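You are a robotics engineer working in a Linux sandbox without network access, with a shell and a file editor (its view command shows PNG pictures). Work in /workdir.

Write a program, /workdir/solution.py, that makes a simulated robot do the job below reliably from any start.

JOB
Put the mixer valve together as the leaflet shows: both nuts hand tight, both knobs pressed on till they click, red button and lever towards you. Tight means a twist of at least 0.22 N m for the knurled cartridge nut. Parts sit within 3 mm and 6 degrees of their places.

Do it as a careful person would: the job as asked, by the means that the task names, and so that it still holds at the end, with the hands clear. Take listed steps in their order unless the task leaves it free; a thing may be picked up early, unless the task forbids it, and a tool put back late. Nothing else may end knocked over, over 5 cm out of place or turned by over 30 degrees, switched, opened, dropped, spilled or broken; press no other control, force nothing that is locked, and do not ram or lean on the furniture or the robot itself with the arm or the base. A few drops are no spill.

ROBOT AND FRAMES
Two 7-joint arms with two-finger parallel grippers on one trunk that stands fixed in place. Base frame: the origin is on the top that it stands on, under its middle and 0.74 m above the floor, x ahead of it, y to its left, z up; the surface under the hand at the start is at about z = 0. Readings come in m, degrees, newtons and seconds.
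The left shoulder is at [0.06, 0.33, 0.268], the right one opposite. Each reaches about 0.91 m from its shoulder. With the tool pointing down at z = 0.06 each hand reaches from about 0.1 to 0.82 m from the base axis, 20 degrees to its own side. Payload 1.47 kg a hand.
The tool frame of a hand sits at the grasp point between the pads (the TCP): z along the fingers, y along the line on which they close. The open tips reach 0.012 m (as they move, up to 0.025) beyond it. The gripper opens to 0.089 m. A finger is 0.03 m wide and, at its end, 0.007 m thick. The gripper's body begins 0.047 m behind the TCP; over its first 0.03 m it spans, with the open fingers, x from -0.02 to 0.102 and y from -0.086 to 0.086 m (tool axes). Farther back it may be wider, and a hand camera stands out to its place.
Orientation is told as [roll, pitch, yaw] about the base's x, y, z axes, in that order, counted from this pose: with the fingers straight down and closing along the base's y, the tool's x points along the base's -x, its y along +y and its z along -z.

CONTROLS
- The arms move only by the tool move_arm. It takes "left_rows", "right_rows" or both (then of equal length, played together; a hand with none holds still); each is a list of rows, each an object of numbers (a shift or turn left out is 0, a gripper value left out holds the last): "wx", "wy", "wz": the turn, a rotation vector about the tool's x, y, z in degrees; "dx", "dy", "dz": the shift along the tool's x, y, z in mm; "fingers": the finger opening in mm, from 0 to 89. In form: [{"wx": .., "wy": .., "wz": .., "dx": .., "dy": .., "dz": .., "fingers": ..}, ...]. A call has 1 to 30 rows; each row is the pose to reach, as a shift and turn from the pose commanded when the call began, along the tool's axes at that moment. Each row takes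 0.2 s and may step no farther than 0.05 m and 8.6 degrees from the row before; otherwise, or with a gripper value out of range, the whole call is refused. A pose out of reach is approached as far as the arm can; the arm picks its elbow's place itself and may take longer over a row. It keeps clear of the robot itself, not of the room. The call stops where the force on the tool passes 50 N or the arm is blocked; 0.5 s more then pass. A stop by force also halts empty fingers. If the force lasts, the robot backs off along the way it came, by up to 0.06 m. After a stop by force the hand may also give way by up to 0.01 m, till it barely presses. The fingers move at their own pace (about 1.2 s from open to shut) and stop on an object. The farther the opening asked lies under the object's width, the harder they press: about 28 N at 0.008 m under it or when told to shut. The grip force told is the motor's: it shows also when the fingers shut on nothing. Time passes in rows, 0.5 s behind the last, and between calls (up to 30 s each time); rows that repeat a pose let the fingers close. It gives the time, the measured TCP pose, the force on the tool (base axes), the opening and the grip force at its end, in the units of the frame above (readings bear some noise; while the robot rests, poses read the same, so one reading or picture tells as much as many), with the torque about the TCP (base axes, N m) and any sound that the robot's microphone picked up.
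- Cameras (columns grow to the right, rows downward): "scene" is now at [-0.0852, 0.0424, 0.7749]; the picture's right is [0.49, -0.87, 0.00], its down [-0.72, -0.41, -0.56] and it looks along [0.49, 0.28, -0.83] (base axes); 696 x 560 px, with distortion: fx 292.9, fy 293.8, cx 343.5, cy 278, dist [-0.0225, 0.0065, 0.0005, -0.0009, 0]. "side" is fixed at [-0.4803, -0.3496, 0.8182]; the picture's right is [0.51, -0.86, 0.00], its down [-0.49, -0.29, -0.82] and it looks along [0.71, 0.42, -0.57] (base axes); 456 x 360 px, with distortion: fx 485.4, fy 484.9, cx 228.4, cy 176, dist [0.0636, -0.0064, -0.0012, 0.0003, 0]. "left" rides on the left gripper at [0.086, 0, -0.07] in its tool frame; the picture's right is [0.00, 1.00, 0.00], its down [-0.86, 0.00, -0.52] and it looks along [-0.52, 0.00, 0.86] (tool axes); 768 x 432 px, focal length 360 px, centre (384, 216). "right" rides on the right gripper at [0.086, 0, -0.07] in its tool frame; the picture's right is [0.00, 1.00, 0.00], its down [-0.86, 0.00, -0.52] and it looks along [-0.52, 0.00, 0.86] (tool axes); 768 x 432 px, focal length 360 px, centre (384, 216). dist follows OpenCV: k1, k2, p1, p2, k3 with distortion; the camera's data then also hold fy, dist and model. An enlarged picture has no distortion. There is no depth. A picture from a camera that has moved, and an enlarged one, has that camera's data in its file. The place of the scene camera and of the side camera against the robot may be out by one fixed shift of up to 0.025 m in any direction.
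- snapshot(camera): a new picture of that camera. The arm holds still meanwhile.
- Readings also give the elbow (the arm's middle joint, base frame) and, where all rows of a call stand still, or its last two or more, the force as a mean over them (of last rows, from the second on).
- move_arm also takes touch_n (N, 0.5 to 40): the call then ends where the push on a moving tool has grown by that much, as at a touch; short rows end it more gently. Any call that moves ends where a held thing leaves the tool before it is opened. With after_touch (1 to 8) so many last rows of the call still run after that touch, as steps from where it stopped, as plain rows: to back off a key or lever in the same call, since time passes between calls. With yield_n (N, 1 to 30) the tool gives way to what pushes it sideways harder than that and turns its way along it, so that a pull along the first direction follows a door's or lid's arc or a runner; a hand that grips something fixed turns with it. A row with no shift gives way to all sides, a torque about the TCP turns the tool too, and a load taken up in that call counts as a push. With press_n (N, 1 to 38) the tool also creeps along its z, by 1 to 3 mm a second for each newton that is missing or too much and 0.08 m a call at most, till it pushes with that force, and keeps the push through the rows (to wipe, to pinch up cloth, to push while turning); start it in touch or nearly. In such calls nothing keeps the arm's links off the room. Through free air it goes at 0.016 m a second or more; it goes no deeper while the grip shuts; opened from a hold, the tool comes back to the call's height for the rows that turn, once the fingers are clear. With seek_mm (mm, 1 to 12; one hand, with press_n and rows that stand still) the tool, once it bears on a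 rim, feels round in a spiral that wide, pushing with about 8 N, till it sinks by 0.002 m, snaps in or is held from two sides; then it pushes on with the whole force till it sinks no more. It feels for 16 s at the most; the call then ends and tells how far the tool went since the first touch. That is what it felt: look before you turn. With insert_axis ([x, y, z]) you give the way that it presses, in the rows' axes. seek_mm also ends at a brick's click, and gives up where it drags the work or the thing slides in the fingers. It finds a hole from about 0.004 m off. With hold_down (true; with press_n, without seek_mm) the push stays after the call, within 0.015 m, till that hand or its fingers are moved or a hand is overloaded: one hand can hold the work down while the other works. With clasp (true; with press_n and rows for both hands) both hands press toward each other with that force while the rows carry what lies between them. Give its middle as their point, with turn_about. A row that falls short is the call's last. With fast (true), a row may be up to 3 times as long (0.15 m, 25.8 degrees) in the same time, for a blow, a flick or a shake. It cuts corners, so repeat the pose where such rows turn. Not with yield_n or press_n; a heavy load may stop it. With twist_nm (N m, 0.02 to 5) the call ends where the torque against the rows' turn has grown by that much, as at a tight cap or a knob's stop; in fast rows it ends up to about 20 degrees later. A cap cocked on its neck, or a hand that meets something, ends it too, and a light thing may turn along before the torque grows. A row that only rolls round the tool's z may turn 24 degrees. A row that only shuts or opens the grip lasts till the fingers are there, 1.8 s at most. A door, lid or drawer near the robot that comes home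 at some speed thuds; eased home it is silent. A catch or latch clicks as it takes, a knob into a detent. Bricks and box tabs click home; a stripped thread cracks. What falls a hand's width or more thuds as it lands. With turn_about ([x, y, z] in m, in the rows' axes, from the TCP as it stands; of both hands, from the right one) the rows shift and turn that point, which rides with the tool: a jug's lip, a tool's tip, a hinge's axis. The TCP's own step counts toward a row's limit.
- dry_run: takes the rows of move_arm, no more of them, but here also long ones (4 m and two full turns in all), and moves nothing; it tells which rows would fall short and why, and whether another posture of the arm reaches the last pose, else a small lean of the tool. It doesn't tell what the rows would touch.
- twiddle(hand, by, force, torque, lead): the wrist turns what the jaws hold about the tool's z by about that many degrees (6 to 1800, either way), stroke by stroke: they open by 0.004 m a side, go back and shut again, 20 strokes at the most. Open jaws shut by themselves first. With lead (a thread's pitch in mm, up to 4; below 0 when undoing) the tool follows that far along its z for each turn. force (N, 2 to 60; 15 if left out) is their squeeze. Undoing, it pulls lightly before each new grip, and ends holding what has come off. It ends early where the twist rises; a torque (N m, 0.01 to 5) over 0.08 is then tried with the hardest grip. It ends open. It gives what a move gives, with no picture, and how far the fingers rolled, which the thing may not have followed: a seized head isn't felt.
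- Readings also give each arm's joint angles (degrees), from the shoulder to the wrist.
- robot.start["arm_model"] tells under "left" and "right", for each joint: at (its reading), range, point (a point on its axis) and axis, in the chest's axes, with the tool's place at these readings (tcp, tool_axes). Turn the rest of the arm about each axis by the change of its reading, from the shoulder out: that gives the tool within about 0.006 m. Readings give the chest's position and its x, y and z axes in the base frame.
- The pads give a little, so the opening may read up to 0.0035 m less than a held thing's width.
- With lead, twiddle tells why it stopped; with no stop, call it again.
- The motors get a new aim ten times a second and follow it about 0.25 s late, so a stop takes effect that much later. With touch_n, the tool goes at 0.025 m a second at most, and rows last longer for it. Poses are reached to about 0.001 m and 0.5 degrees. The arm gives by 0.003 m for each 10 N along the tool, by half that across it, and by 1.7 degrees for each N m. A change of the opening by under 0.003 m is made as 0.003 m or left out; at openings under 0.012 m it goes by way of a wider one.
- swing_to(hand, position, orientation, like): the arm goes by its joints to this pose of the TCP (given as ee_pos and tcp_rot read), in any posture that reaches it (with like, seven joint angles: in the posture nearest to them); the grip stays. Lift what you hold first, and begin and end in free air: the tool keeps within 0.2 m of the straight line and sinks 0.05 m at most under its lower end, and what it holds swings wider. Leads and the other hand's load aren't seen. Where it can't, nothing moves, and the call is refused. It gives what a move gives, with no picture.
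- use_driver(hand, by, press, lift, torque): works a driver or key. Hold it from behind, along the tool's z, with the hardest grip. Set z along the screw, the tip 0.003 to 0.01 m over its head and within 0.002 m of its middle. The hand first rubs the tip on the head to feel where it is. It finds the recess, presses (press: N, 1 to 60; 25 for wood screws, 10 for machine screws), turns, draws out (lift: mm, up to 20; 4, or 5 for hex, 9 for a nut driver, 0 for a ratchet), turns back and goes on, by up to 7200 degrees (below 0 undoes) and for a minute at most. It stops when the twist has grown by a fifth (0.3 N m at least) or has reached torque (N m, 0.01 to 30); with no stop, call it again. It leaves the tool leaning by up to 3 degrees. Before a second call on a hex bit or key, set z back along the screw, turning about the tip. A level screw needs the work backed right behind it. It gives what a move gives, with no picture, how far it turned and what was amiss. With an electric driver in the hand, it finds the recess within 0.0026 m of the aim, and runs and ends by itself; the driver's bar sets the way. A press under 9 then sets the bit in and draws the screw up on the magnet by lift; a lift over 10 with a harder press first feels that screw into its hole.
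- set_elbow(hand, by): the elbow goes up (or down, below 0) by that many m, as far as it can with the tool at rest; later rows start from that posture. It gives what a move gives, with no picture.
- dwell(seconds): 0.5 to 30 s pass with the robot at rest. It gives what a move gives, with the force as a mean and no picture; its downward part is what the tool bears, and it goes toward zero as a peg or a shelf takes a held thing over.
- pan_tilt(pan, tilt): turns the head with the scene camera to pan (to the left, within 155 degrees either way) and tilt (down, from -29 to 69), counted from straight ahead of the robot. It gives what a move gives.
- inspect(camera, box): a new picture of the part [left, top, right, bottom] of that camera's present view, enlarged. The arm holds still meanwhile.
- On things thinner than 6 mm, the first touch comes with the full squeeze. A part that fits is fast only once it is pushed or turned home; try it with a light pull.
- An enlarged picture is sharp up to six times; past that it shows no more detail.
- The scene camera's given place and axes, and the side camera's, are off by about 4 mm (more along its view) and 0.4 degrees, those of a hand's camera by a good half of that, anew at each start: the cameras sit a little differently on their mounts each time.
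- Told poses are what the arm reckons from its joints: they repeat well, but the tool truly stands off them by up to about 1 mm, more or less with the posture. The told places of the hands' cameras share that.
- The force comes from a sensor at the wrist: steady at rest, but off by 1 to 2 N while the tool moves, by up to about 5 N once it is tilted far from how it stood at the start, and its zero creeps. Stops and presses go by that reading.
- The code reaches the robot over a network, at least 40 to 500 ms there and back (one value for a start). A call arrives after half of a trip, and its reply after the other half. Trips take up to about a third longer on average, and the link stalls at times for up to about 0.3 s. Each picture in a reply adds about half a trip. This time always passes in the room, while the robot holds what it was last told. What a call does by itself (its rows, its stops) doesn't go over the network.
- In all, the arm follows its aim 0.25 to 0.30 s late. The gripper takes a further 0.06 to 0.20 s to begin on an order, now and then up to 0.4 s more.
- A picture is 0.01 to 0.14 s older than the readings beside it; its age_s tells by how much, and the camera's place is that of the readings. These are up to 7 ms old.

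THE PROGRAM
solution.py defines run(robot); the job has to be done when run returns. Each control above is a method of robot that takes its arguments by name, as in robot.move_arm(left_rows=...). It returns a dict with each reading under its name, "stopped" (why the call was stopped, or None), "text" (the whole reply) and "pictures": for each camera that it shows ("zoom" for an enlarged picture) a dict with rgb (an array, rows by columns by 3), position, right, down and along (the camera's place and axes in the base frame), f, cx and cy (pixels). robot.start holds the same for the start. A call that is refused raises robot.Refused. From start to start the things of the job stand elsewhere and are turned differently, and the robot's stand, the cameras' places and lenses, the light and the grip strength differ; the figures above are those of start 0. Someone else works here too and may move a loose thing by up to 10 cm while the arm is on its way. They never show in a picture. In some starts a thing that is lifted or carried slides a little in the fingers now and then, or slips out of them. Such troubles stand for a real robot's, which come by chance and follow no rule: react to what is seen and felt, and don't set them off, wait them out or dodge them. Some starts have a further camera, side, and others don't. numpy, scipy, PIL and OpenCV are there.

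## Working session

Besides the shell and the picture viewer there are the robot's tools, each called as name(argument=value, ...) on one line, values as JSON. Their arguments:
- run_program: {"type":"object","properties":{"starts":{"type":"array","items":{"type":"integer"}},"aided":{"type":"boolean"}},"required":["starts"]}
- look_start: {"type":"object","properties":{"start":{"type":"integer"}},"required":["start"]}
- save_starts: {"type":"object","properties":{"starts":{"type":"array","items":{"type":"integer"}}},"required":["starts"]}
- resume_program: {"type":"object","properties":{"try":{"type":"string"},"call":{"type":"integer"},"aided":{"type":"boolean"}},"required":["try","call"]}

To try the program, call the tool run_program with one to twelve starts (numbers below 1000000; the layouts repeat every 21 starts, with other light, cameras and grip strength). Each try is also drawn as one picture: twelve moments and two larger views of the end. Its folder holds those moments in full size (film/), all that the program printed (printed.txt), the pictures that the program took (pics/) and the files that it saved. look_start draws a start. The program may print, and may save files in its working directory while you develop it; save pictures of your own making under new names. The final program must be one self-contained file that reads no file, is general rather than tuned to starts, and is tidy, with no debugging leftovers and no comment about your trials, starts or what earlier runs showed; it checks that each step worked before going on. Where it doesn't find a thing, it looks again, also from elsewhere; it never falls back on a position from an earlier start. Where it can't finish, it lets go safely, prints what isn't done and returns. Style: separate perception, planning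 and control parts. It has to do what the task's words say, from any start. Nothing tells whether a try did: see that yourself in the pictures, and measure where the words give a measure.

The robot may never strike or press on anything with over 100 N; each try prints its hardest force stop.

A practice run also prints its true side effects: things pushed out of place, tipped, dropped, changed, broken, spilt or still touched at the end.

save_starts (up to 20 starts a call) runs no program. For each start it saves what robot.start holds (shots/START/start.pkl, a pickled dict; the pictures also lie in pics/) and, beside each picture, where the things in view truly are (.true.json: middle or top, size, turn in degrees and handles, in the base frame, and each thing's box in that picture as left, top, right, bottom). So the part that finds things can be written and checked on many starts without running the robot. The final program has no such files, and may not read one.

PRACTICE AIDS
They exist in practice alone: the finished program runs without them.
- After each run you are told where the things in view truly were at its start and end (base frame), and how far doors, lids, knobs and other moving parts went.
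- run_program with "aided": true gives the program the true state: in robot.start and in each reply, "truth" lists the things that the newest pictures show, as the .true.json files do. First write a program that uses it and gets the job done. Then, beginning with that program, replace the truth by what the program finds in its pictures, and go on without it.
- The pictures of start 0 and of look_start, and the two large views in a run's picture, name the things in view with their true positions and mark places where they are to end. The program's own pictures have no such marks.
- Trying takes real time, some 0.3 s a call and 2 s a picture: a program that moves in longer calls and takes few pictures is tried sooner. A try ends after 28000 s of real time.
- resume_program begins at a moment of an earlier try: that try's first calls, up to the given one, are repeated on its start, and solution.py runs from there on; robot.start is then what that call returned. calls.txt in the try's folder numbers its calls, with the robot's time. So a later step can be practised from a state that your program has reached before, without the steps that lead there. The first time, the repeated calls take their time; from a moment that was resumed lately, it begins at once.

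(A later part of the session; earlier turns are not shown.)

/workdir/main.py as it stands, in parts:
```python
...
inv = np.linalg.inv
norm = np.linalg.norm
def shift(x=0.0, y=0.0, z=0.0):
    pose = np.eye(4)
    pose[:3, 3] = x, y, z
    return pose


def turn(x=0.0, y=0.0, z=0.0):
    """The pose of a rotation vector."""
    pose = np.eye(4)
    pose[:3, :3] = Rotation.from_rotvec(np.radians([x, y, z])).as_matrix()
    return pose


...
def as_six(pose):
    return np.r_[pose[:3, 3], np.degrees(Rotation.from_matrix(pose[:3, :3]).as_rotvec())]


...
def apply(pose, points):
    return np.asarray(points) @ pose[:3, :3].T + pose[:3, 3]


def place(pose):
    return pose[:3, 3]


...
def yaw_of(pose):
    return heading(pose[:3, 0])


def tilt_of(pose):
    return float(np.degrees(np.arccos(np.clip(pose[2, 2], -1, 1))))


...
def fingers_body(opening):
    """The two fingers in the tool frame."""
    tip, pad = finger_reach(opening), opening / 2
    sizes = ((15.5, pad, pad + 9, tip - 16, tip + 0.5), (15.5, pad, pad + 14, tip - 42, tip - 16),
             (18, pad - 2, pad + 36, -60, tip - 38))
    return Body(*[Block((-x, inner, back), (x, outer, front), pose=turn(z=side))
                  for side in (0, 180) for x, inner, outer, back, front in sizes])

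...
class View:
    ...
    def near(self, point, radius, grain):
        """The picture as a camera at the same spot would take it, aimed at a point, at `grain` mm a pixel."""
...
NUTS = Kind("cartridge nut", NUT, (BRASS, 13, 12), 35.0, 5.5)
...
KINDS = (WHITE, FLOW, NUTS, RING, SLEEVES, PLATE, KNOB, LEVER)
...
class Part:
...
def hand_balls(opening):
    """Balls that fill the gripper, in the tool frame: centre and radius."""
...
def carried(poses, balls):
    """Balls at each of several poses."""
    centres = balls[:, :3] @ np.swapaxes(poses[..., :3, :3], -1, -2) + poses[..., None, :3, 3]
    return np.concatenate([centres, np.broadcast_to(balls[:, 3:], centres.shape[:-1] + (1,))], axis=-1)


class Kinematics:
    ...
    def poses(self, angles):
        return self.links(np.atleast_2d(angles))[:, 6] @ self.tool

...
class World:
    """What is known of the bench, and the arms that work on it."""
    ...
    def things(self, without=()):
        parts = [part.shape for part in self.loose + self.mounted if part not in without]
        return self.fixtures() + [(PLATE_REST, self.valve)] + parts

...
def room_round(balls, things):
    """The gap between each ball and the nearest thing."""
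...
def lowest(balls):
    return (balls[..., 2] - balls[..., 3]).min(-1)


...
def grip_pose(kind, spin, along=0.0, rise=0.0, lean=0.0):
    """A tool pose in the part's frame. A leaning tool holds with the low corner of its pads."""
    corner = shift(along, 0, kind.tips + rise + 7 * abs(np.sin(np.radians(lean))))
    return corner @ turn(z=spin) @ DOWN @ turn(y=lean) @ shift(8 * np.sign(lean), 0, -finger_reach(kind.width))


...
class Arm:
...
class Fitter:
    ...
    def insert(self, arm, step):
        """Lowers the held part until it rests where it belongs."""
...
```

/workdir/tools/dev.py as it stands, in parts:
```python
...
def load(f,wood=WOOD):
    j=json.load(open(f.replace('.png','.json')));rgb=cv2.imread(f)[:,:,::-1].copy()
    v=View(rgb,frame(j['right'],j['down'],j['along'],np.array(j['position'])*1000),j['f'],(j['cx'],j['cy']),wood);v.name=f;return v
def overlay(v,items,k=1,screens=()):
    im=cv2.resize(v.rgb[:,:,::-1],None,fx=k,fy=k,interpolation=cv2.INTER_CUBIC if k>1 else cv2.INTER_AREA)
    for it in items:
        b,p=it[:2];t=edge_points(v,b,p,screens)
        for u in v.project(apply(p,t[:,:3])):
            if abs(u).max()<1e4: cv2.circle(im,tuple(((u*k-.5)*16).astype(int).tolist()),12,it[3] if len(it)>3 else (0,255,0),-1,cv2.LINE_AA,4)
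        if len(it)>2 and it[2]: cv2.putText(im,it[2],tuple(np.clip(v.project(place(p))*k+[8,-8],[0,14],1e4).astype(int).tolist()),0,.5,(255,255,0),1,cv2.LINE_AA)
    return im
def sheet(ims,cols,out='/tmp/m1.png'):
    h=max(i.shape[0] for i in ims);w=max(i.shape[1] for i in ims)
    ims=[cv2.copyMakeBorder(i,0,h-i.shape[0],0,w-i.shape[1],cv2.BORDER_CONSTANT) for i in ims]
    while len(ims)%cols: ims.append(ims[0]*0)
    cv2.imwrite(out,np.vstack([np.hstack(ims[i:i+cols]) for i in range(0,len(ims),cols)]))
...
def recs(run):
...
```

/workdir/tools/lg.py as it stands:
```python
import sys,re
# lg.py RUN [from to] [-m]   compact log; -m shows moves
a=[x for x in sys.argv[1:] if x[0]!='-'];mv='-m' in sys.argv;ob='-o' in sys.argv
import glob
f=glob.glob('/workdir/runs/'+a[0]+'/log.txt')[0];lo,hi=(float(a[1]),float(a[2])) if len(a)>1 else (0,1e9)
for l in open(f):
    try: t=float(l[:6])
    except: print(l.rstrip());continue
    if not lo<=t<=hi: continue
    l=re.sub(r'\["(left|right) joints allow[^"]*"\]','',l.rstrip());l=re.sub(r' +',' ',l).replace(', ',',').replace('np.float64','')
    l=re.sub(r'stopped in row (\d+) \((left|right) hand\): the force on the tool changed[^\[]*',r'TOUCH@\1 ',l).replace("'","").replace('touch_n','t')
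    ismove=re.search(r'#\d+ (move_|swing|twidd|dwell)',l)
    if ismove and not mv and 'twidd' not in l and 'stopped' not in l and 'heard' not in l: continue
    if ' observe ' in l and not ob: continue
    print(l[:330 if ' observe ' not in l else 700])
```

View /tmp/m1.png

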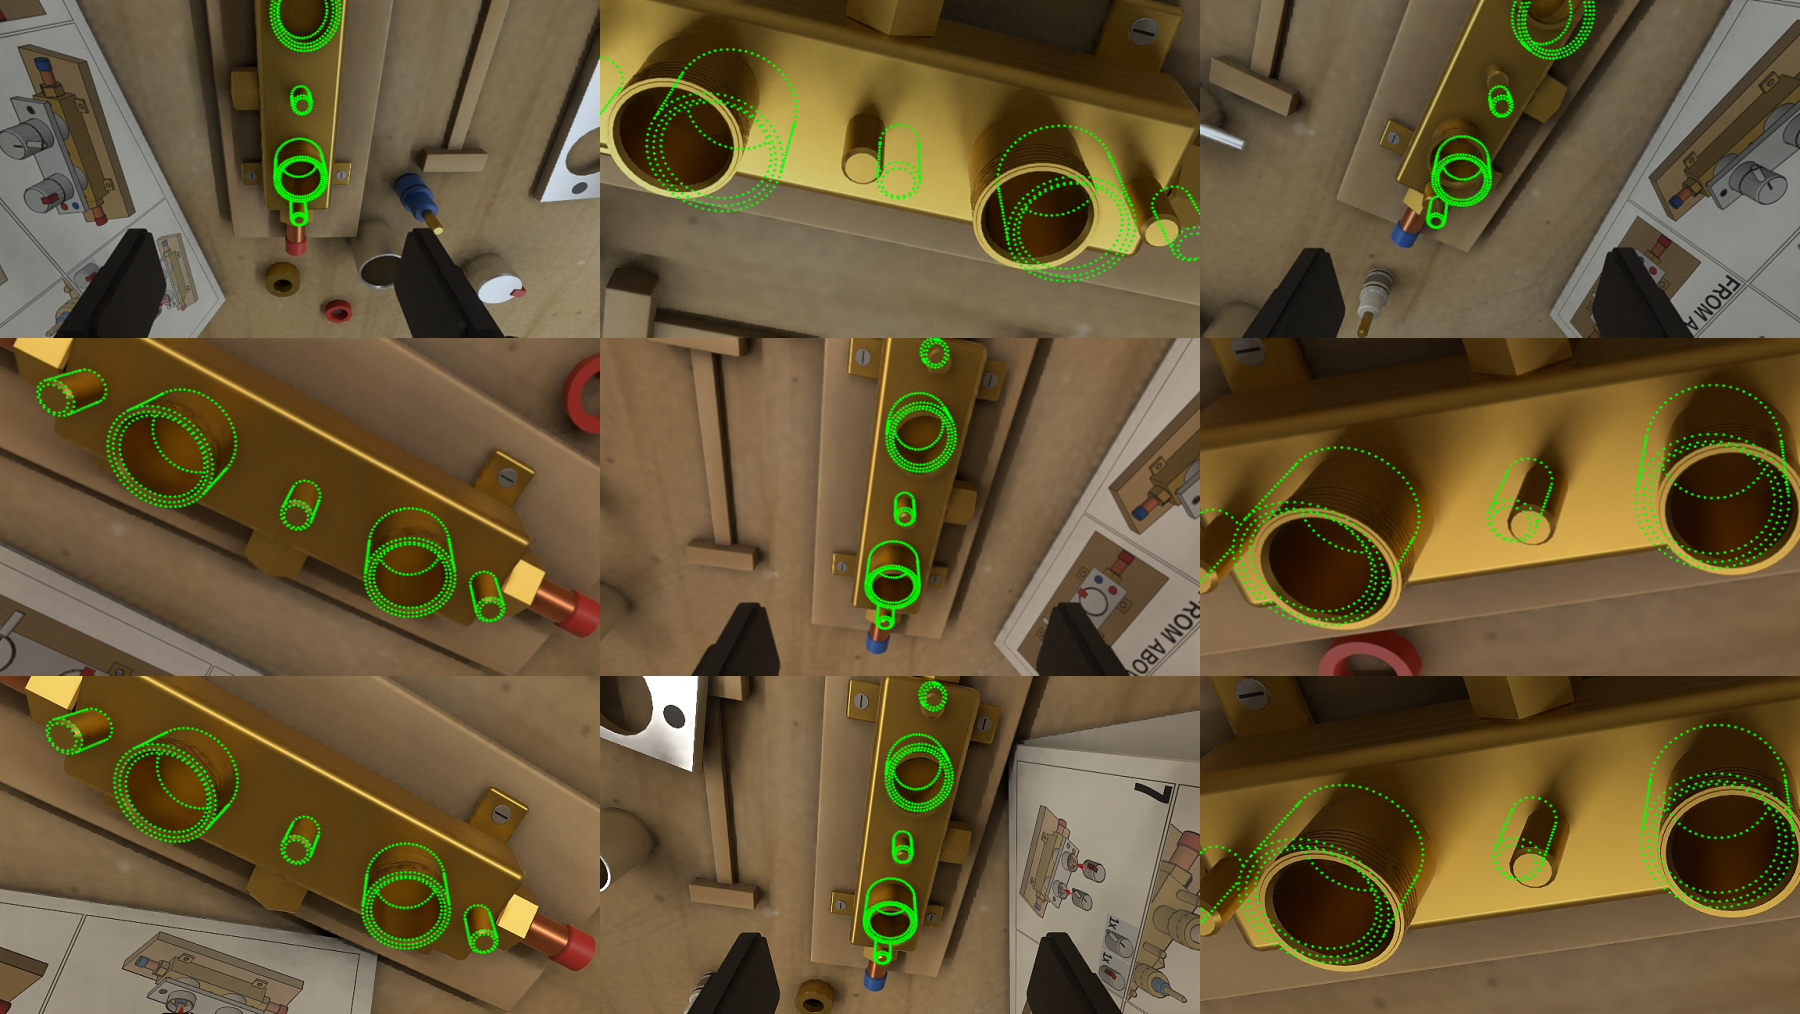

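```bash
cd /workdir; python3 tools/lg.py 015_start8 36 58 -m | cut -c1-200; echo; python3 tools/lg.py 015_start9 136 150.5 -m | cut -c1-200; echo; python3 tools/lg.py 015_start1 420 490  | cut -c1-200;  python3 tools/lg.py 015_start1 565 576 -m | cut -c1-200; echo;  python3 tools/lg.py 015_start5 205 217 -o | head -8| cut -c1-700
```

```text
 36.3 #26 swing l -> [-60.6,210.0,419.5] [-0.1,0.1,-63.6] q [133,-54,1,125,1,109,-110] dq 2 F [-0.1,-0.4,0.3] Mz 0.0 w 88.8
 38.5 #27 swing r -> [189.8,-105.2,400.5] [-0.1,0.1,129.9] q [58,-40,2,122,1,97,109] dq 2 F [-0.2,-0.2,0.4] Mz -0.01 w 88.8
 38.5 #36 scene shift [11.7,-7.8,-6.6]
 38.5 #36 leaflet 0.8 [547.7,-40.1,0.0,-0.0,-0.0,-133.2]
 38.5 #36 === STEP white cartridge into the hot bore
 38.5 #36 plan_grasp 0.2s (left,79.29,direct,[153.1,255.1,54.0],lean 0,[70,-20,-22,169,165,-30,-28])
 47.2 #37 move_ l (1,{fingers: 31.1}) -> [-60.4,209.7,419.4] [-0.1,0.2,-63.5] q [133,-54,1,125,1,109,-110] F [-0.1,-0.3,0.5] Mz -0.01 w 31.2
 49.1 #38 swing r -> [285.8,-200.7,399.7] [-0.1,-0.1,101.0] q [31,-40,-1,123,0,97,110] dq 1 F [0.0,-0.1,0.1] Mz 0.0 w 88.8
 51.3 #39 swing l -> [124.7,88.7,219.4] [0.1,0.0,-5.0] q [75,-46,0,156,0,70,-110] dq 0 F [-0.3,-0.1,0.1] Mz 0.01 w 31.2
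 54.0 #40 swing l -> [266.2,-29.2,312.9] [41.8,52.2,149.3] q [72,-42,-9,159,83,9,-67] dq 2 F [0.3,-0.9,0.5] Mz -0.01 w 31.2
 54.0 #41 REFUSED swing_to it found no way there; nothing moved
 54.0 #41 EXC in travel Setback("the left arm cant go that way: it found no way there; nothing moved")
 54.0 #41 plan_grasp 0.2s (left,72.98,direct,[153.1,255.1,54.0],lean 0,[70,-20,-22,169,165,-30,-28])
 55.6 #42 move_ l (1,{fingers: 31.1}) -> [266.0,-29.4,313.0] [41.7,52.3,149.2] q [72,-42,-9,159,83,9,-67] F [0.2,-0.9,0.4] Mz -0.01 w 31.2
 55.6 #43 REFUSED swing_to it found no way there; nothing moved
 55.6 #43 EXC in travel Setback("the left arm cant go that way: it found no way there; nothing moved")
 55.6 #43 plan_grasp 0.2s (left,72.98,direct,[153.1,255.1,54.0],lean 0,[70,-20,-22,169,165,-30,-28])
 57.2 #44 move_ l (1,{fingers: 31.1}) -> [266.0,-29.3,313.0] [41.7,52.3,149.2] q [72,-42,-9,159,83,9,-67] F [0.2,-1.0,0.5] Mz -0.01 w 31.2
 57.2 #45 REFUSED swing_to it found no way there; nothing moved
 57.2 #45 EXC in travel Setback("the left arm cant go that way: it found no way there; nothing moved")
 57.2 #45 plan_grasp 0.2s (left,72.98,direct,[153.1,255.1,54.0],lean 0,[70,-20,-22,169,165,-30,-28])

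 137.1 #96 move_ r (7,{dx: 0.1,dy: 0.2,dz: -90.4,wx: 0.3,wy: -0.2,wz: 0.2}) -> [210.9,205.8,121.1] [-0.2,0.3,134.9] q [74,23,1,105,-1,52,120] F [0.2,-0.2,0.1] Mz -0.02 w 48.3
 137.1 #96 EXC in fit Setback(the fingers missed the cartridge nut)
 137.1 #96 plan_grasp 0.1s (right,25.21,direct,[211.6,206.0,30.2],lean 0,[74,32,0,108,0,40,119])
 138.0 #97 move_ r (1,{fingers: 48.0}) -> [211.0,205.7,120.7] [-0.1,0.3,134.8] q [74,23,1,105,-1,52,120] F [0.3,-0.3,-0.1] Mz -0.01 w 48.3
 138.8 #98 swing r -> [211.9,206.6,120.6] [-0.1,0.3,134.8] q [74,23,1,105,-1,52,120] dq 1 F [0.2,-0.2,0.1] Mz -0.02 w 48.3
 138.8 #100 refind cartridge nut 0.07 [206.4,205.5,0.3] y0.0 t0.0 was cartridge nut 0.97 [211.6,206.0,0.3] y0.0 t0.0
 138.8 #100 plan_grasp 0.3s (left,85.46,direct,[143.8,250.8,29.8],lean 0,[77,-14,-25,171,165,-23,-98])
 141.5 #101 move_ l (1,{fingers: 48.0}) -> [60.2,159.9,420.0] [0.2,0.1,65.4] q [87,-54,1,125,1,109,-26] F [0.1,-0.2,0.2] Mz 0.0 w 47.7
 143.7 #102 swing r -> [284.7,-200.0,400.6] [-0.3,-0.1,89.8] q [27,-40,2,123,1,97,119] dq 3 F [0.1,-0.2,0.1] Mz -0.02 w 48.3
 144.8 #103 swing l -> [104.7,166.1,420.1] [0.0,-0.1,78.7] q [73,-54,1,125,1,109,-28] dq 2 F [0.0,-0.1,0.1] Mz 0.0 w 47.7
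 147.2 #104 swing l -> [187.3,-81.7,471.6] [72.5,54.2,155.2] q [74,-44,-9,145,83,32,-61] dq 2 F [-0.1,0.0,0.2] Mz 0.03 w 47.7
 148.9 #105 swing l -> [309.8,35.6,267.0] [51.2,30.9,-173.5] q [76,-41,-14,157,118,-9,-72] dq 6 F [-0.3,-0.2,0.4] Mz 0.04 w 47.7
 148.9 #106 REFUSED swing_to it found no way there; nothing moved
 148.9 #106 EXC in travel Setback("the left arm cant go that way: it found no way there; nothing moved")
 148.9 #106 plan_grasp 0.2s (left,80.27,direct,[143.8,250.8,29.8],lean 0,[77,-14,-25,171,165,-23,-98])
 149.9 #107 move_ l (1,{fingers: 48.0}) -> [309.9,35.3,267.2] [51.2,31.0,-173.6] q [76,-41,-14,157,118,-9,-72] F [-0.1,0.0,0.3] Mz 0.0 w 47.7
 149.9 #108 REFUSED swing_to it found no way there; nothing moved
 149.9 #108 EXC in travel Setback("the left arm cant go that way: it found no way there; nothing moved")
 149.9 #108 plan_grasp 0.2s (left,80.27,direct,[143.8,250.8,29.8],lean 0,[77,-14,-25,171,165,-23,-98])

 423.7 #171 inserted: foot 0.0 over rest off [0.18 0.94]
 426.7 #174 on seat sleeve 0.9 [ 0.76 0.82 0.16 -0.23 -0.08 0. ]
 426.7 #174 === STEP face plate
 426.7 #174 plan_grasp 0.1s (left,28.91,direct,[223.1,-358.5,22.9],lean 1,[77,65,0,50,-1,65,-73])
 433.4 #179 refind face plate 0.74 [205.2,-368.1,3.2] y-150.3 t9.6 was face plate 0.75 [205.1,-368.0,2.6] y-150.3 t7.5
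 433.4 #179 plan_grasp 0.2s (left,40.7,direct,[238.0,-344.6,27.8],lean 10,[76,52,0,75,-3,43,108])
 439.9 #183 refind face plate 0.87 [205.3,-367.2,-0.2] y-150.3 t0.2 was face plate 0.87 [205.5,-367.5,0.3] y-150.4 t0.4
 439.9 #183 plan_grasp 0.1s (left,25.67,direct,[205.2,-367.3,22.9],lean 0,[78,67,0,45,0,67,-72])
 446.8 #187 refind face plate 0.76 [204.6,-368.0,1.9] y-150.3 t5.1 was face plate 0.77 [204.9,-367.8,2.4] y-150.4 t8.6
 446.8 #187 plan_grasp 0.2s (left,33.23,direct,[238.8,-346.1,25.9],lean 5,[75,56,0,67,0,52,-75])
 450.6 #191 refind face plate 0.66 [204.6,-366.9,1.2] y-150.3 t2.9 was face plate 0.68 [203.9,-367.5,1.8] y-150.3 t3.8
 450.6 #191 plan_grasp 0.2s (left,44.97,direct,[240.4,-347.8,25.3],lean 3,[74,66,0,47,2,69,-77])
 450.6 #191 EXC in fit Setback("the face plate cant be reached")
 450.6 #191 plan_grasp 0.2s (left,44.97,direct,[240.4,-347.8,25.3],lean 3,[74,66,0,47,2,69,-77])
 454.8 #195 refind face plate 0.69 [203.7,-367.1,1.8] y-150.3 t11.2 was face plate 0.68 [205.2,-366.9,-0.0] y-150.2 t0.9
 454.8 #195 plan_grasp 0.3s (right,127.7,INDIRECT,[210.3,-370.4,32.8],lean 32,[-5,-9,0,165,-10,55,151])
 465.1 #202 refind face plate 0.90 [204.5,-367.1,3.3] y-150.7 t3.1 was face plate 0.89 [205.0,-367.4,3.7] y-150.8 t2.9
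 465.1 #202 plan_grasp 0.2s (right,57.64,direct,[204.1,-368.3,26.4],lean 3,[45,-10,-58,164,165,-22,152])
 473.7 #208 refind face plate 0.92 [204.3,-366.9,0.8] y-150.6 t0.4 was face plate 0.90 [204.6,-367.0,1.0] y-150.5 t0.7
 473.7 #208 plan_grasp 0.1s (left,29.87,direct,[221.6,-357.2,24.1],lean 0,[77,65,0,50,0,65,-74])
 488.4 #218 refind face plate 0.74 [204.3,-366.4,1.3] y-150.3 t7.6 was face plate 0.75 [204.4,-366.4,1.6] y-150.3 t8.5
 488.4 #218 plan_grasp 0.2s (right,83.57,direct,[189.1,-379.3,28.5],lean 8,[65,-11,-86,161,165,-27,-36])
 488.4 #218 EXC in fit Setback("the face plate cant be reached")
 488.4 #218 plan_grasp 0.2s (right,83.57,direct,[189.1,-379.3,28.5],lean 8,[65,-11,-86,161,165,-27,-36])
 565.6 #265 swing l -> [310.9,263.0,400.0] [0.0,0.3,80.7] q [16,-40,-1,122,0,97,-84] dq 1 F [0.1,0.2,-0.5] Mz 0.0 w 69.2
 566.7 #266 swing r -> [60.8,-159.8,420.0] [-0.2,0.1,-52.8] q [88,-54,1,125,1,109,-39] dq 2 F [0.0,-0.7,0.6] Mz -0.01 w 68.8
 568.3 #267 swing r -> [94.8,15.2,476.7] [-36.8,42.2,-100.6] q [72,-46,-10,133,42,70,-37] dq 1 F [-0.3,-0.8,-0.1] Mz -0.13 w 68.8
 569.9 #268 swing r -> [402.1,-24.2,469.5] [-80.7,23.0,167.4] q [55,-39,-20,141,83,31,-35] dq 2 F [-0.1,-0.4,0.1] Mz -0.06 w 68.8
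 571.5 #269 swing r -> [479.5,-330.1,241.9] [-52.4,-11.0,96.4] q [39,-32,-30,150,120,-9,-30] dq 5 F [0.2,-0.5,0.2] Mz 0.03 w 68.8
 573.2 #270 swing r -> [194.5,-388.5,117.3] [7.4,0.5,29.5] q [25,-25,-43,156,165,-49,-33] dq 1 F [-0.2,-0.7,0.3] Mz -0.02 w 68.8
 573.2 #272 refind face plate 0.79 [204.8,-367.5,0.2] y-150.6 t1.5 was face plate 0.76 [205.0,-367.6,0.1] y-150.5 t0.8
 573.2 #272 plan_grasp 0.1s (right,78.03,direct,[169.8,-386.6,23.5],lean 1,[5,-11,-21,170,165,-20,-31])
 575.4 #273 move_ r (1,{fingers: 69.0}) -> [194.9,-388.6,117.4] [7.5,0.5,29.6] q [25,-24,-43,156,165,-49,-34] F [-0.3,-0.6,0.4] Mz -0.02 w 68.8
 575.4 #274 REFUSED swing_to it found no way there; nothing moved
 575.4 #274 EXC in travel Setback("the right arm cant go that way: it found no way there; nothing moved")
 575.4 #274 plan_grasp 0.1s (right,78.05,direct,[169.8,-386.6,23.5],lean 1,[5,-11,-21,170,165,-20,-31])

 213.3 #85 twidd r {by: 720,force: 25,torque: 0.35,lead: 1.5} -> [283.6,101.1,96.2] [0.5,-0.8,-67.3] q [32,16,31,123,-13,44,-40] F [0.3,0.0,0.1] Mz -0.01 w 52.4 the twist at the wrist rose to the torque asked for [fingers rolled: 377.0,strokes: 5]
 216.3 #88 on seat cartridge nut 0.79 [-0.26 0.13 -0.32 0.09 -0.17 -0. ]
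 216.3 #88 === STEP nut on the cold side
 216.3 #88 plan_grasp 1.2s None
 216.3 #88 plan_grasp 1.1s None
 216.3 #88 plan_grasp 1.1s None
 216.3 #88 EXC in fit Setback("the cartridge nut cant be reached")
 216.3 #88 plan_grasp 1.2s None
```

```bash
cd /workdir; python3 tools/lg.py 015_start3 545 570 -m | cut -c1-330; echo; python3 tools/lg.py 015_start12 548 606 -m | grep -v swing | cut -c1-330 | grep -E "in hand|t: 34|inserted|t: 5|seat"
```

```text
 546.2 #197 move_ r (12,{dx: 0.6,dy: -0.3,dz: 44.8,wz: -0.3}) {t: 4.0} -> [340.2,217.2,34.0] [0.0,0.0,-69.5] q [62,41,1,91,-1,48,-47] F [-0.1,0.0,-0.3] Mz 0.03 w 54.5
 548.2 #198 move_ r (1,{fingers: 0.0}) -> [340.2,217.2,34.3] [0.0,0.0,-69.5] q [62,41,1,91,-1,48,-47] F [0.0,0.0,-0.1] Mz 0.01 w 41.5
 550.5 #199 move_ r (7,{dx: -0.7,dy: 0.1,dz: -90.5,wz: 0.2}) -> [340.8,216.7,124.8] [0.0,0.0,-69.6] q [62,34,2,88,-1,59,-47] F [0.0,0.0,-1.2] Mz 0.01 w 41.5
 551.7 #200 swing r -> [340.7,216.7,194.5] [0.0,0.0,-69.6] q [61,30,2,82,-1,68,-47] dq 1 F [0.1,0.1,-0.9] Mz 0.0 w 41.5
 554.8 #201 swing r -> [426.7,170.3,168.5] [0.1,-0.2,165.2] q [53,32,0,82,0,66,69] dq 1 F [0.1,0.1,-1.2] Mz 0.02 w 41.5
 554.8 #202 in hand 0.1s temperature knob 0.72 change [-0.14 -0.18 0.16] [ 0.07 -0.76 1.23] hold [-0.81 -0.18 34.42]
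 556.3 #203 move_ r (2,{dx: -0.7,dy: -0.3,dz: 11.1,wy: 1.0,wz: -1.1}) -> [425.9,171.7,158.3] [-0.2,1.0,166.1] q [54,32,0,84,-1,63,69] F [0.1,-0.1,-1.0] Mz 0.02 w 41.5
 557.4 #204 move_ r (2,{dx: 0.2,dy: 0.9,dz: 9.9,wx: -0.3,wy: -0.2,wz: -0.2}) {t: 4.0} -> [425.9,170.3,147.5] [0.4,0.8,166.1] q [54,33,0,84,-1,62,69] F [-0.1,0.1,-1.1] Mz 0.01 w 41.5
 559.3 #205 move_ r (6,{dx: -0.1,dy: -0.5,dz: 10.1,wx: 0.3,wz: -0.2}) {t: 5.0} -> [426.3,170.7,137.7] [0.0,0.6,166.6] q [54,34,1,85,-1,61,68] F [0.2,-0.1,-1.2] Mz 0.01 w 41.5
 559.3 #205 inserted: foot -5.2 over rest off [-0.15 0.14]
 562.2 #206 move_ r (11,{dx: -0.3,dz: 32.0}) {t: 34} -> [428.3,171.0,117.4] [-0.3,0.8,166.5] q [54,35,0,87,-1,58,68] F [-2.7,-7.0,14.5] Mz 0.02 w 41.5
 563.9 #207 move_ r (1,{fingers: 50.4}) -> [428.2,170.9,117.5] [-0.3,0.8,166.5] q [53,35,1,87,-1,58,68] F [0.1,-0.1,-0.3] Mz 0.02 w 50.9
 565.2 #208 move_ r (3,{dx: 0.6,dy: -0.2,dz: -41.0}) -> [426.3,171.0,146.8] [-0.1,0.7,166.5] q [54,33,1,85,-1,62,68] F [0.2,0.2,-0.7] Mz 0.01 w 50.9
 565.2 #209 on seat temperature knob 0.72 [-1.41 0.18 1.17 0.12 0.28 1.39]
 565.2 #209 EXC in fit GiveUp("the temperature knob isnt home")

 549.7 #213 in hand 0.1s temperature knob 0.79 change [-0.2 0.55 -0.16] [-0.26 -0.63 -0.42] hold [-0.56 0.55 35.01]
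 554.4 #216 move_ l (6,{dx: -0.2,dy: -0.7,dz: 10.4,wx: 0.1,wz: 0.1}) {t: 5.0} -> [426.4,171.2,139.0] [-0.1,0.5,135.7] q [21,-6,2,140,0,46,-21] F [0.0,-1.5,0.1] Mz 0.02 w 41.6
 554.4 #216 inserted: foot -4.5 over rest off [0.07 0.77]
 557.4 #217 move_ l (11,{dx: -0.3,dy: 0.1,dz: 32.0}) {t: 34} -> [428.5,168.9,116.6] [-0.2,0.8,135.4] q [21,-3,2,141,0,41,-21] F [-5.6,-2.5,17.8] Mz 0.02 w 41.6 [heard: snap]
 560.8 #220 on seat temperature knob 0.83 [ 0.18 0.66 0.16 -0.56 -0.21 0.38]
 591.1 #235 in hand 0.1s lever knob 0.86 change [-1.02 -0.21 -0.17] [-0.31 -0.72 -1.08] hold [-0.85 -0.21 35.46]
 595.9 #238 move_ r (6,{dy: 0.4,dz: 11.0,wy: -0.1,wz: -0.1}) {t: 5.0} -> [366.9,111.3,138.5] [-0.1,1.1,134.0] q [55,18,0,109,-2,53,102] F [0.4,-0.2,-0.7] Mz -0.01 w 41.6
 595.9 #238 inserted: foot -5.5 over rest off [-0.34 -0.06]
 598.9 #239 move_ r (11,{dx: -0.6,dy: 0.1,dz: 32.0}) {t: 34} -> [366.4,111.7,116.8] [-0.1,1.1,134.1] q [55,20,0,110,-2,50,102] F [-5.9,-7.2,17.3] Mz 0.0 w 41.6 [heard: snap]
 602.4 #242 on seat lever knob 0.88 [ 0.12 0.25 -0.39 -0.64 -0.39 0.33]
```

```bash
cd /workdir; for s in 1 2 3 4 5 7 9 10 11 12; do echo "--- $s"; python3 tools/lg.py 015_start$s | grep -E "in hand|inserted|seek" | sed -E 's/.*in hand [0-9.]+s //; s/.*inserted: foot/ => /; s/ hold.*//; s/over rest off//; s/.*seek_mm: ([0-9]).*/SEEK\1/; s/cartridge/c/; s/change//; s/\] \[ *[-0-9.]+ +([-0-9.]+) +([-0-9.]+) *\]/] \1 \2/' | tr '\n' ' ' | sed -E 's/ +/ /g; s/(=> [^]]*\])/\1\n/g'; done | cut -c1-260
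```

```text
--- 1
white c 0.74 [ 0.25 -0.41 0.4 ] 0.49 0. => -0.4 [ 0.87 -0.04]
 blue c 0.83 [-0.47 -0.25 -0.15] 0.46 0. => -0.5 [0.11 0.19]
 c nut 0.83 [-0.25 -0.08 -0.17] 0.03 0. => 0.2 [-0.1 -0.07]
 c nut 0.83 [-1.02 -0.34 -0.19] -0.17 -0. => 0.1 [ 0.38 -0.03]
 stop ring 0.85 [-0.55 -0.36 -0.86] -0.31 0. => -0.4 [-0.5 -0.15]
 sleeve 0.55 [-0.32 -0.09 0.13] -0.09 0. => 0.1 [-0.4 0.37]
 sleeve 0.61 [-1.09 -0.3 -0.36] 0.24 0. => 0.0 [0.18 0.94]
 --- 2
white c 0.66 [ 0.07 -0.02 -0.62] -0.08 0. => -0.2 [-0.74 -0.37]
 blue c 0.7 [-1.89 -0.11 0.4 ] -0.82 0. => -0.3 [-0.69 -0.67]
 c nut 0.82 [-0.37 -0.4 -0.11] -0.59 0. c nut 0.84 [1.44 0.07 1.71] 0.21 0. => 1.8 [-1.12 0.05]
 c nut 0.8 [-0.12 -0.43 -0.32] -0.33 -0. => 2.0 [-0.79 -0.18]
 stop ring 0.91 [-0.54 -0.25 0.81] -0.58 0. => -0.3 [-0.03 -0.38]
 sleeve 0.64 [ 0.33 -0.17 0.87] -0.04 -0. => 0.0 [-0.64 -0.23]
 --- 3
white c 0.71 [-0.64 -0.15 2.25] 0.84 0. => -2.3 [-0.8 -1.49]
 blue c 0.79 [ 0.1 0.47 -0.02] 0.71 -0. => -0.5 [-0.74 -0.64]
 c nut 0.8 [-0.7 -0.08 0.39] -0.88 0. => -0.6 [-0. -0.44]
 c nut 0.77 [-0.2 0.44 0.27] -0.32 0. => 0.3 [ 0.18 -0.54]
 stop ring 0.86 [-0.42 0.36 0.44] -0.2 -0. => -0.2 [0.06 0.53]
 sleeve 0.49 [-0.09 0.2 0.16] 0.1 0. => 0.0 [0.35 0.55]
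 sleeve 0.53 [-0.53 0.33 0.43] -0.01 0. => 0.2 [-0.04 0.15]
 face plate 0.76 [-0.09 -0.46 2.41] -0.67 0.19 => -0.3 [-0.66 -0.68]
 temperature knob 0.72 [-0.14 -0.18 0.16] -0.76 1.23 => -5.2 [-0.15 0.14]
 --- 4
white c 0.7 [-0.45 -0.08 1.53] 1.3 -0. => -1.9 [ 1.86 -0.88]
 blue c 0.74 [-1.53 -0.2 2.23] 1.12 0. => -2.2 [ 0.39 -1.16]
 --- 5
white c 0.72 [-0.84 0.12 -0.66] -0.27 -0. => 0.0 [-0.43 -0.53]
 blue c 0.77 [-0.06 0.1 0.36] 0.39 0. => -0.8 [0.11 0.36]
 c nut 0.81 [-0.78 0.12 0.18] -0.41 0. => -0.2 [-0.24 0.02]
 --- 7
white c 0.61 [-3.14 1.23 0.9 ] -0.97 0. white c 0.64 [-0.66 0.3 4.17] 5.31 -0.02 white c 0.67 [ 4.08 0.87 -4.65] -0.71 0. SEEK4 => 0.1 [ 5.39 -1.29]
 --- 9
white c 0.67 [-0.88 0.05 1.67] 0.82 -0. => -1.8 [ 0.25 -1.15]
 blue c 0.72 [-0.07 0.1 -0.55] 0.06 0. => 0.2 [-0.06 0.01]
 --- 10
white c 0.68 [ 1.02 0.73 -1.25] -0.68 -0. white c 0.73 [ 0.09 0.29 -0.14] -0.06 -0. SEEK3 white c 0.72 [2.12 0.04 3.1 ] 8.16 0. white c 0.68 [1.27 0.14 3.57] 8.48 -0.04 white c 0.63 [ 1.35 0.06 -2.31] -0.71 0. white c 0.69 [ 0.75 0.58 -1.12] -0.34 0. white c 0
 --- 11
white c 0.68 [-1.68 -0.22 1.9 ] 1.24 -0.01 => -1.8 [-1.31 -0.14]
 blue c 0.77 [ 0.19 0.09 -0.44] 0.02 -0. => -0.0 [-0.15 0.1 ]
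 c nut 0.83 [-0.65 0.07 0.27] -0.67 -0. => -0.4 [-0.27 -0.38]
 c nut 0.81 [-1.19 0.03 -0.14] -0.56 0. => -0.3 [-0.36 0.11]
 stop ring 0.88 [-0.12 -0.44 0.31] -0.19 -0. => 0.2 [-0.65 0.33]
 sleeve 0.47 [ 0.76 -0.27 0.19] -0.1 -0. sleeve 0.63 [-0.25 -0.27 0.16] 0.31 -0. => 0.5 [-0.28 0.04]
 sleeve 0.62 [-0.49 -0.26 0.3 ] 0.23 -0. => 0.5 [ 0.21 -0.26]
 face plate 0.78 [-0.99 -0.38 1.65] -0.77 -0.55 --- 12
white c 0.66 [-0.97 -0.09 2.26] 1.44 -0.02 => -2.5 [ 1.58 -0.57]
 blue c 0.79 [ 0.15 0.41 -0.45] 0.21 -0. => -0.6 [-0.45 -0.49]
 c nut 0.76 [-0.71 0.6 0.32] -0.73 -0. => -0.1 [0.29 0.17]
 c nut 0.76 [0.26 0.53 0.24] -0.26 0. => 0.4 [ 0.69 -0.31]
 stop ring 0.94 [-0.29 -0.2 0.86] -0.37 -0. => 0.2 [-0.03 -0.63]
 sleeve 0.58 [-0.14 0.46 0.55] -0.06 -0. => -0.2 [0.54 0.56]
 sleeve 0.53 [ 0.45 -0.11 0.05] -0.21 0. => 0.2 [-0.93 0.03]
 face plate 0.67 [-0.06 -0.41 -0.67] 0.26 0.16 => 0.3 [-0.86 -0.13]
 temperature knob 0.79 [-0.2 0.55 -0.16] -0.63 -0.42 => -4.5 [0.07 0.77]
 lever knob 0.86 [-1.02 -0.21 -0.17] -0.72 -1.08 => -5.5 [-0.34 -0.06]
 
```

```bash
cd /workdir; cat > /tmp/a3.py <<'E'
import sys;sys.path.insert(0,'/workdir/tools')
from dev import *
K={k.name:k for k in KINDS}
ims=[]
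for a in sys.argv[2:]:
    run,ns=a.split(':')
    for r in recs(run):
        if r['view'] and r['n'] in [int(a) for a in ns.split(',')] and r['tag'] in('refind','hand','seat'):
            b=K[r['kind']].body
            v=r['view'].near(apply(r['pose'],b.middle),b.size+2,(b.size+2)/int(sys.argv[1]))
            scr=[(fingers_body(r['opening']),r['tcp'])] if r['tag']=='hand' else []
            ims.append(overlay(v,[(b,r['pose'],r['tag'])],1,scr))
sheet(ims,3)
E
python3 /tmp/a3.py 290 015_start1:179,187,191,195,183 015_start3:$(python3 tools/lg.py 015_start3 | grep "in hand.*sleeve" | head -1 | sed -E 's/.*#([0-9]+).*/\1/')
```

```text
(no output)
```

View /tmp/m1.png

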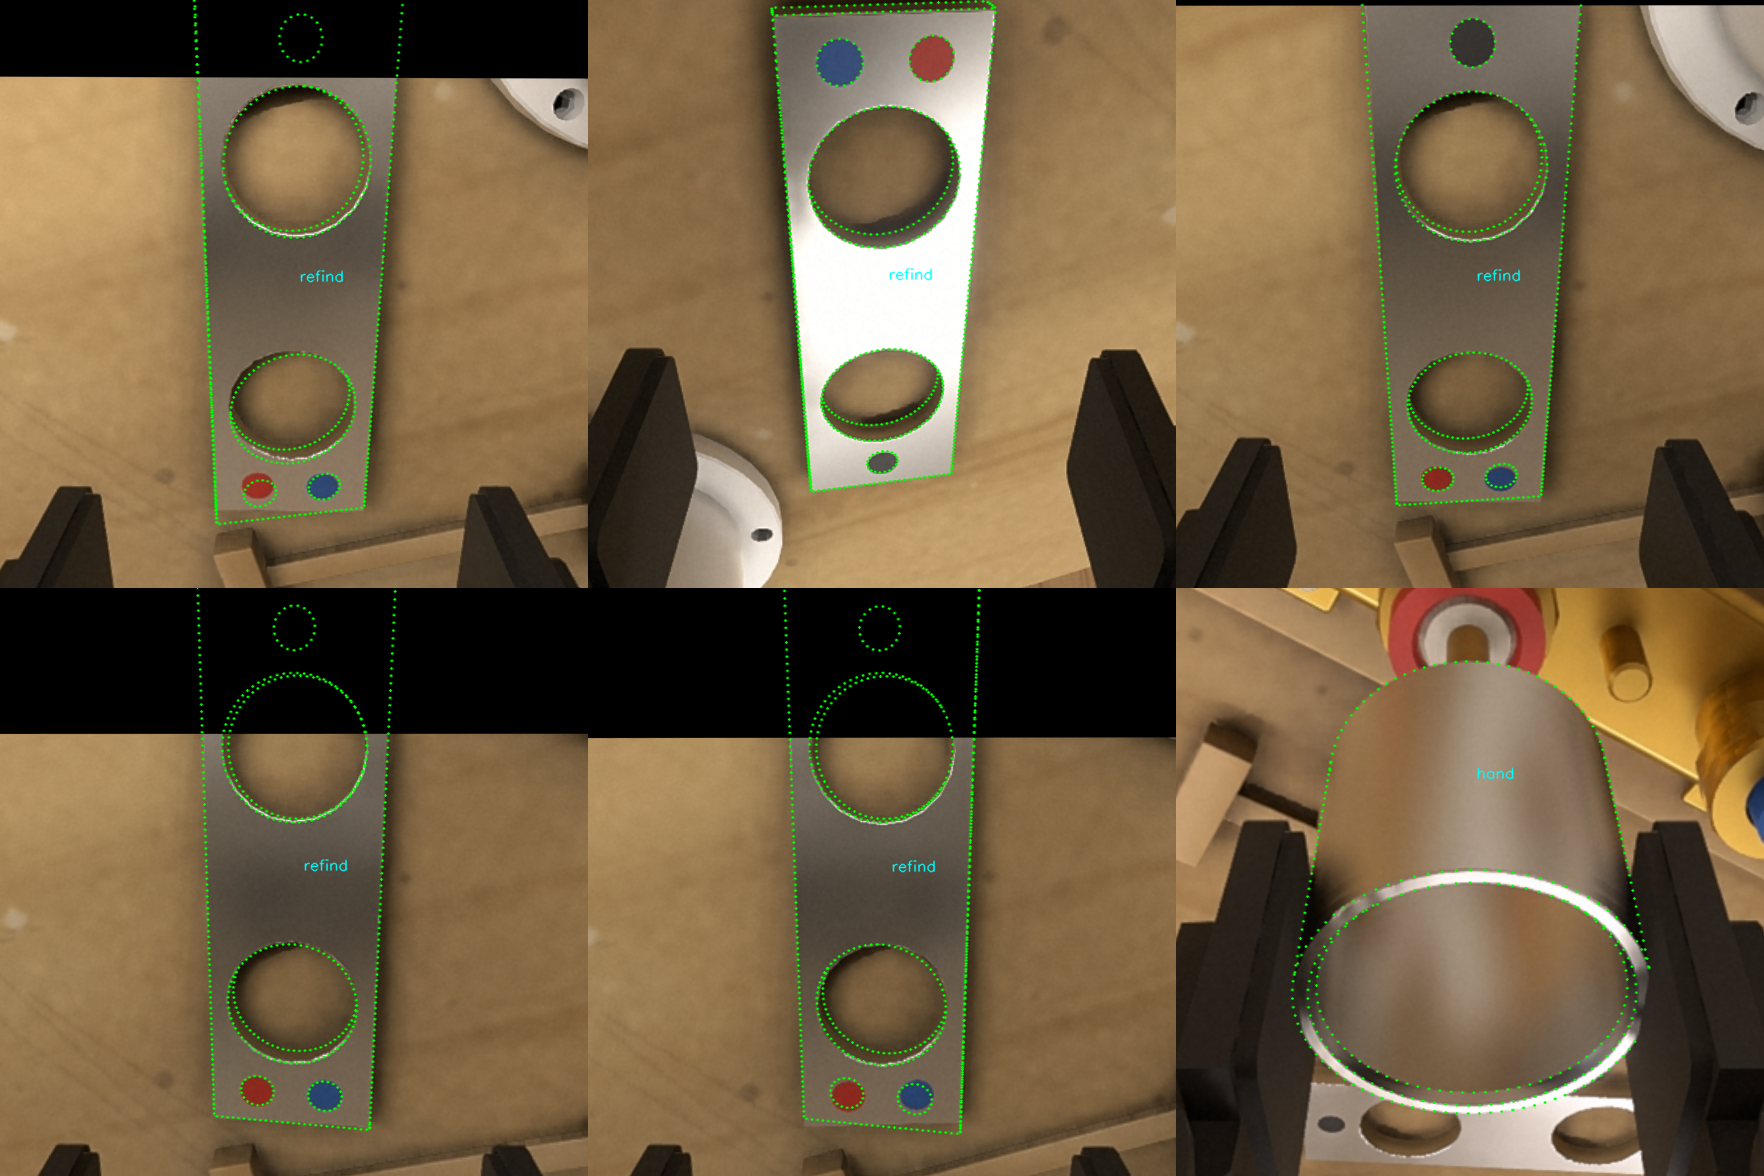

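```bash
cd /workdir; cat >> tools/dev.py <<'E'
KN={k.name:k for k in KINDS}
class Fake:
    Refused=Exception
    def __init__(s,n): s.start=pickle.load(open(f'/workdir/shots/{n%21 if n%21<20 else 0}/start.pkl','rb'))
def world_from(run,r):
    rb=Fake(int(run.split('start')[1]));arms=[Arm(rb,'left'),Arm(rb,'right')]
    for a,q,o in zip(arms,r['angles'],r['openings']): a.angles=q;a.opening=o;a.pose=a.kin.poses(q)[0];a.valve=r['valve']
    w=World(arms,r['valve'],r['leaflet'],r['wall'])
    w.loose=[Part(KN[n],p,s) for n,p,s in r['parts']];w.mounted=[Part(KN[n],p) for n,p in r['mounted']]
    return w
def P(p): return '%s %.2f %s y%.0f t%.0f'%(p.kind.name,p.score,place(p.pose).round(1),yaw_of(p.pose),tilt_of(p.pose))
E
cat > /tmp/a6.py <<'E'
import sys;sys.path.insert(0,'/workdir/tools')
from dev import *
r=[r for r in recs('015_start5') if r['tag']=='observe'][-1]
w=world_from('015_start5',r)
for p in w.loose: print(P(p),apply(inv(w.valve),place(p.pose)))
print(as_six(inv(w.valve)@w.leaflet))
nut=[p for p in w.loose if p.kind is NUTS and norm(place(p.pose)[:2]-[298,6])<10][0]
names=['valve','easel','wall','stand','pole','f','f','rest']+[p.kind.name for p in w.loose+w.mounted if p is not nut]
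th=w.things([nut])
for lean in (0,15,30):
  for spin in range(0,360,45):
    T=shift(*place(nut.pose))@turn(z=yaw_of(w.valve))@grip_pose(NUTS,spin,0,0,lean)
    b=carried(T,np.vstack([hand_balls(48),hand_balls(35)]));b[:,3]+=6*(b[:,3]>20)
    g=[room_round(b,[t]).min() for t in th];k=np.argsort(g)[:2]
    print(lean,spin,[(names[i],round(g[i],1)) for i in k],lowest(b).round(1))
E
python3 /tmp/a6.py
```

```text
cartridge nut 0.93 [298.1   5.7   0. ] y0 t0 [14.34 77.01  0.  ]
cartridge nut 0.93 [389.9 239.9   0. ] y0 t0 [-215.61  -25.2     0.  ]
stop ring 0.94 [472.9 179.9   0. ] y0 t0 [-232.53   75.8     0.  ]
sleeve 0.87 [  78.7 -222.4    0. ] y0 t0 [330.69  85.26   0.  ]
sleeve 0.65 [407.7 139.7   0. ] y0 t0 [-157.89   58.61    0.  ]
temperature knob 0.78 [344.9 350.7   0. ] y-94 t0 [-261.34 -135.64    0.  ]
lever knob 0.73 [241.8 -82.9  -0. ] y-142 t0 [116.57 100.46  -0.  ]
[-49.64 242.58   0.     0.     0.     2.4 ]
0 0 [('valve', np.float64(-9.0)), ('blue cartridge', np.float64(9.8))] 5.5
0 45 [('white cartridge', np.float64(-20.1)), ('valve', np.float64(-9.1))] 5.5
0 90 [('blue cartridge', np.float64(-11.8)), ('valve', np.float64(0.1))] 5.5
0 135 [('valve', np.float64(-9.1)), ('blue cartridge', np.float64(-4.8))] 5.5
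0 180 [('valve', np.float64(-9.0)), ('blue cartridge', np.float64(9.8))] 5.5
0 225 [('valve', np.float64(-9.1)), ('white cartridge', np.float64(8.9))] 5.5
0 270 [('easel', np.float64(0.1)), ('blue cartridge', np.float64(1.7))] 5.5
0 315 [('valve', np.float64(-9.1)), ('blue cartridge', np.float64(5.0))] 5.5
15 0 [('valve', np.float64(-8.3)), ('blue cartridge', np.float64(1.9))] 6.3
15 45 [('valve', np.float64(-5.4)), ('white cartridge', np.float64(-0.6))] 6.3
15 90 [('blue cartridge', np.float64(-2.5)), ('valve', np.float64(0.6))] 6.3
15 135 [('valve', np.float64(-5.4)), ('blue cartridge', np.float64(2.9))] 6.3
15 180 [('valve', np.float64(-8.3)), ('blue cartridge', np.float64(17.2))] 6.3
15 225 [('white cartridge', np.float64(-15.1)), ('valve', np.float64(-4.2))] 6.3
15 270 [('blue cartridge', np.float64(-13.2)), ('valve', np.float64(7.4))] 6.3
15 315 [('blue cartridge', np.float64(-6.5)), ('valve', np.float64(-4.2))] 6.3
30 0 [('valve', np.float64(-8.0)), ('blue cartridge', np.float64(0.1))] 6.8
30 45 [('valve', np.float64(-2.2)), ('easel', np.float64(7.8))] 6.8
30 90 [('easel', np.float64(-19.8)), ('valve', np.float64(5.5))] 6.8
30 135 [('valve', np.float64(-2.2)), ('easel', np.float64(2.7))] 6.8
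30 180 [('valve', np.float64(-8.0)), ('white cartridge', np.float64(4.1))] 6.8
30 225 [('white cartridge', np.float64(-32.3)), ('valve', np.float64(-15.3))] 6.8
30 270 [('blue cartridge', np.float64(-23.6)), ('valve', np.float64(-7.7))] 6.8
30 315 [('blue cartridge', np.float64(-22.4)), ('valve', np.float64(-9.5))] 6.8
```

```bash
cd /workdir; grep -h -o "fingers rolled: [0-9.]*" runs/015_*/log.txt | awk '{printf "%s ",$3}'; echo; cp solution.py /tmp/sol_keep.py; cat > solution.py <<'E'
def run(robot):
    def show(t,r): print(t,r['time'],r['right_ee_pos'],r['right_tcp_rot'],r['right_contact_force'],r['right_width'],r['stopped'],[l for l in r['text'].split('\n') if 'heard' in l or 'press' in l],[k for k in r if not k.startswith(('left','right'))])
    for f in (18,24,30):
        show('press%d'%f,robot.move_arm(right_rows=[{'dz':0.0}]*10,press_n=f))
    show('still',robot.move_arm(right_rows=[{'dz':0.0}]*2))
    show('open',robot.move_arm(right_rows=[{'fingers':50.0}]))
    show('up',robot.move_arm(right_rows=[{'dz':-20.0}]))
E
```

```text
720.0 381.0 720.0 367.0 720.0 543.0 1.0 720.0 359.0 720.0 392.0 720.0 359.0 720.0 373.0 720.0 360.0 720.0 354.0 720.0 531.0 1.0 720.0 377.0 
```

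resume_program(try="015_start3", call=205)

```text
start 3: the program ran to its end; ended at 571 s after 6 calls; force stops 0; side effects: none; picture: runs/016_start3/film.png
truly, at the start (base frame, m): white thermostatic cartridge middle [0.268, -0.041, 0.031], turned -121.0 degrees; chrome sleeve middle [0.651, 0.284, 0.023], turned -125.0 degrees; blue flow cartridge middle [0.534, 0.505, 0.031], turned -17.0 degrees; chrome sleeve middle [0.254, -0.126, 0.023], turned -19.0 degrees; red stop ring middle [0.36, 0.458, 0.005], turned 32.0 degrees; chrome face plate middle [0.155, 0.221, 0.005], turned 70.0 degrees; knurled cartridge nut middle [0.535, 0.305, 0.008], turned 80.0 degrees; temperature knob middle [0.34, 0.214, 0.015], turned -10.0 degrees; knurled cartridge nut middle [0.256, 0.34, 0.008], turned 95.0 degrees; lever knob middle [0.081, 0.08, 0.015], turned 163.0 degrees; leaflet middle [0.528, 0.022, 0.133], turned -133.0 degrees
truly, at the end (base frame, m): white thermostatic cartridge middle [0.426, 0.171, 0.079], turned -106.0 degrees; chrome sleeve middle [0.425, 0.172, 0.071], turned 177.0 degrees; blue flow cartridge middle [0.366, 0.111, 0.079], turned -77.0 degrees; chrome sleeve middle [0.366, 0.112, 0.071], turned 8.0 degrees; red stop ring middle [0.425, 0.171, 0.086], turned 78.0 degrees; chrome face plate middle [0.396, 0.142, 0.073], turned -135.0 degrees; knurled cartridge nut middle [0.366, 0.112, 0.074], turned 62.0 degrees; temperature knob middle [0.424, 0.173, 0.109], turned -133.0 degrees; knurled cartridge nut middle [0.426, 0.171, 0.074], turned 63.0 degrees; lever knob middle [0.081, 0.08, 0.015], turned 163.0 degrees; leaflet middle [0.528, 0.022, 0.133], turned -133.0 degrees
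press18 562.0 [0.4265, 0.1711, 0.1288] [-0.2, 0.6, 166.7] [-6.7, -7.7, 17.2] 0.0415 None [] ['stopped', 'text', 'time', 'chest position', 'chest axes', 'head pan, tilt', 'pictures']
press24 564.7 [0.4285, 0.1711, 0.1153] [-0.3, 0.8, 166.5] [-6.6, -10.9, 22.8] 0.0415 None [] ['stopped', 'text', 'time', 'chest position', 'chest axes', 'head pan, tilt', 'pictures']
press30 567.4 [0.4285, 0.1707, 0.1144] [-0.3, 0.7, 166.5] [-9.2, -14.8, 28.7] 0.042 None ['heard: snap'] ['stopped', 'text', 'time', 'chest position', 'chest axes', 'head pan, tilt', 'heard', 'pictures']
still 568.5 [0.4285, 0.1707, 0.1144] [-0.3, 0.7, 166.5] [-9.4, -14.9, 28.7] 0.042 None [] ['stopped', 'text', 'time', 'chest position', 'chest axes', 'head pan, tilt', 'pictures']
open 570.2 [0.4285, 0.1707, 0.1144] [-0.2, 0.7, 166.5] [0.0, 0.0, -0.4] 0.0497 None [] ['stopped', 'text', 'time', 'chest position', 'chest axes', 'head pan, tilt', 'pictures']
up 571.1 [0.4263, 0.1702, 0.1143] [-0.2, 0.7, 166.5] [0.1, 0.1, -0.5] 0.0497 None [] ['stopped', 'text', 'time', 'chest position', 'chest axes', 'head pan, tilt', 'pictures']
```

```bash
cd /workdir; cat > solution.py <<'E'
def run(robot):
    def show(t,r): print(t,r['time'],r['right_ee_pos'],r['right_tcp_rot'],r['right_contact_force'],r['right_width'],(r['stopped'] or '')[:60],r.get('heard'))
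    def go(d,n,**k): return robot.move_arm(right_rows=[{'dz':d*(i+1)/n} for i in range(n)],**k)
    show('push',go(20,10,touch_n=10))
    show('open',robot.move_arm(right_rows=[{'fingers':52.0}]))
    show('up',go(-28,2))
    show('shut',robot.move_arm(right_rows=[{'fingers':0.0}]))
    show('touch',go(20,10,touch_n=4))
    for f in (16,22,28,34):
        r=go(40,20,touch_n=f);show('press%d'%f,r)
        show('still',robot.move_arm(right_rows=[{'dz':0.0}]*2))
    show('up',go(-20,2))
E
```

```text
(no output)
```

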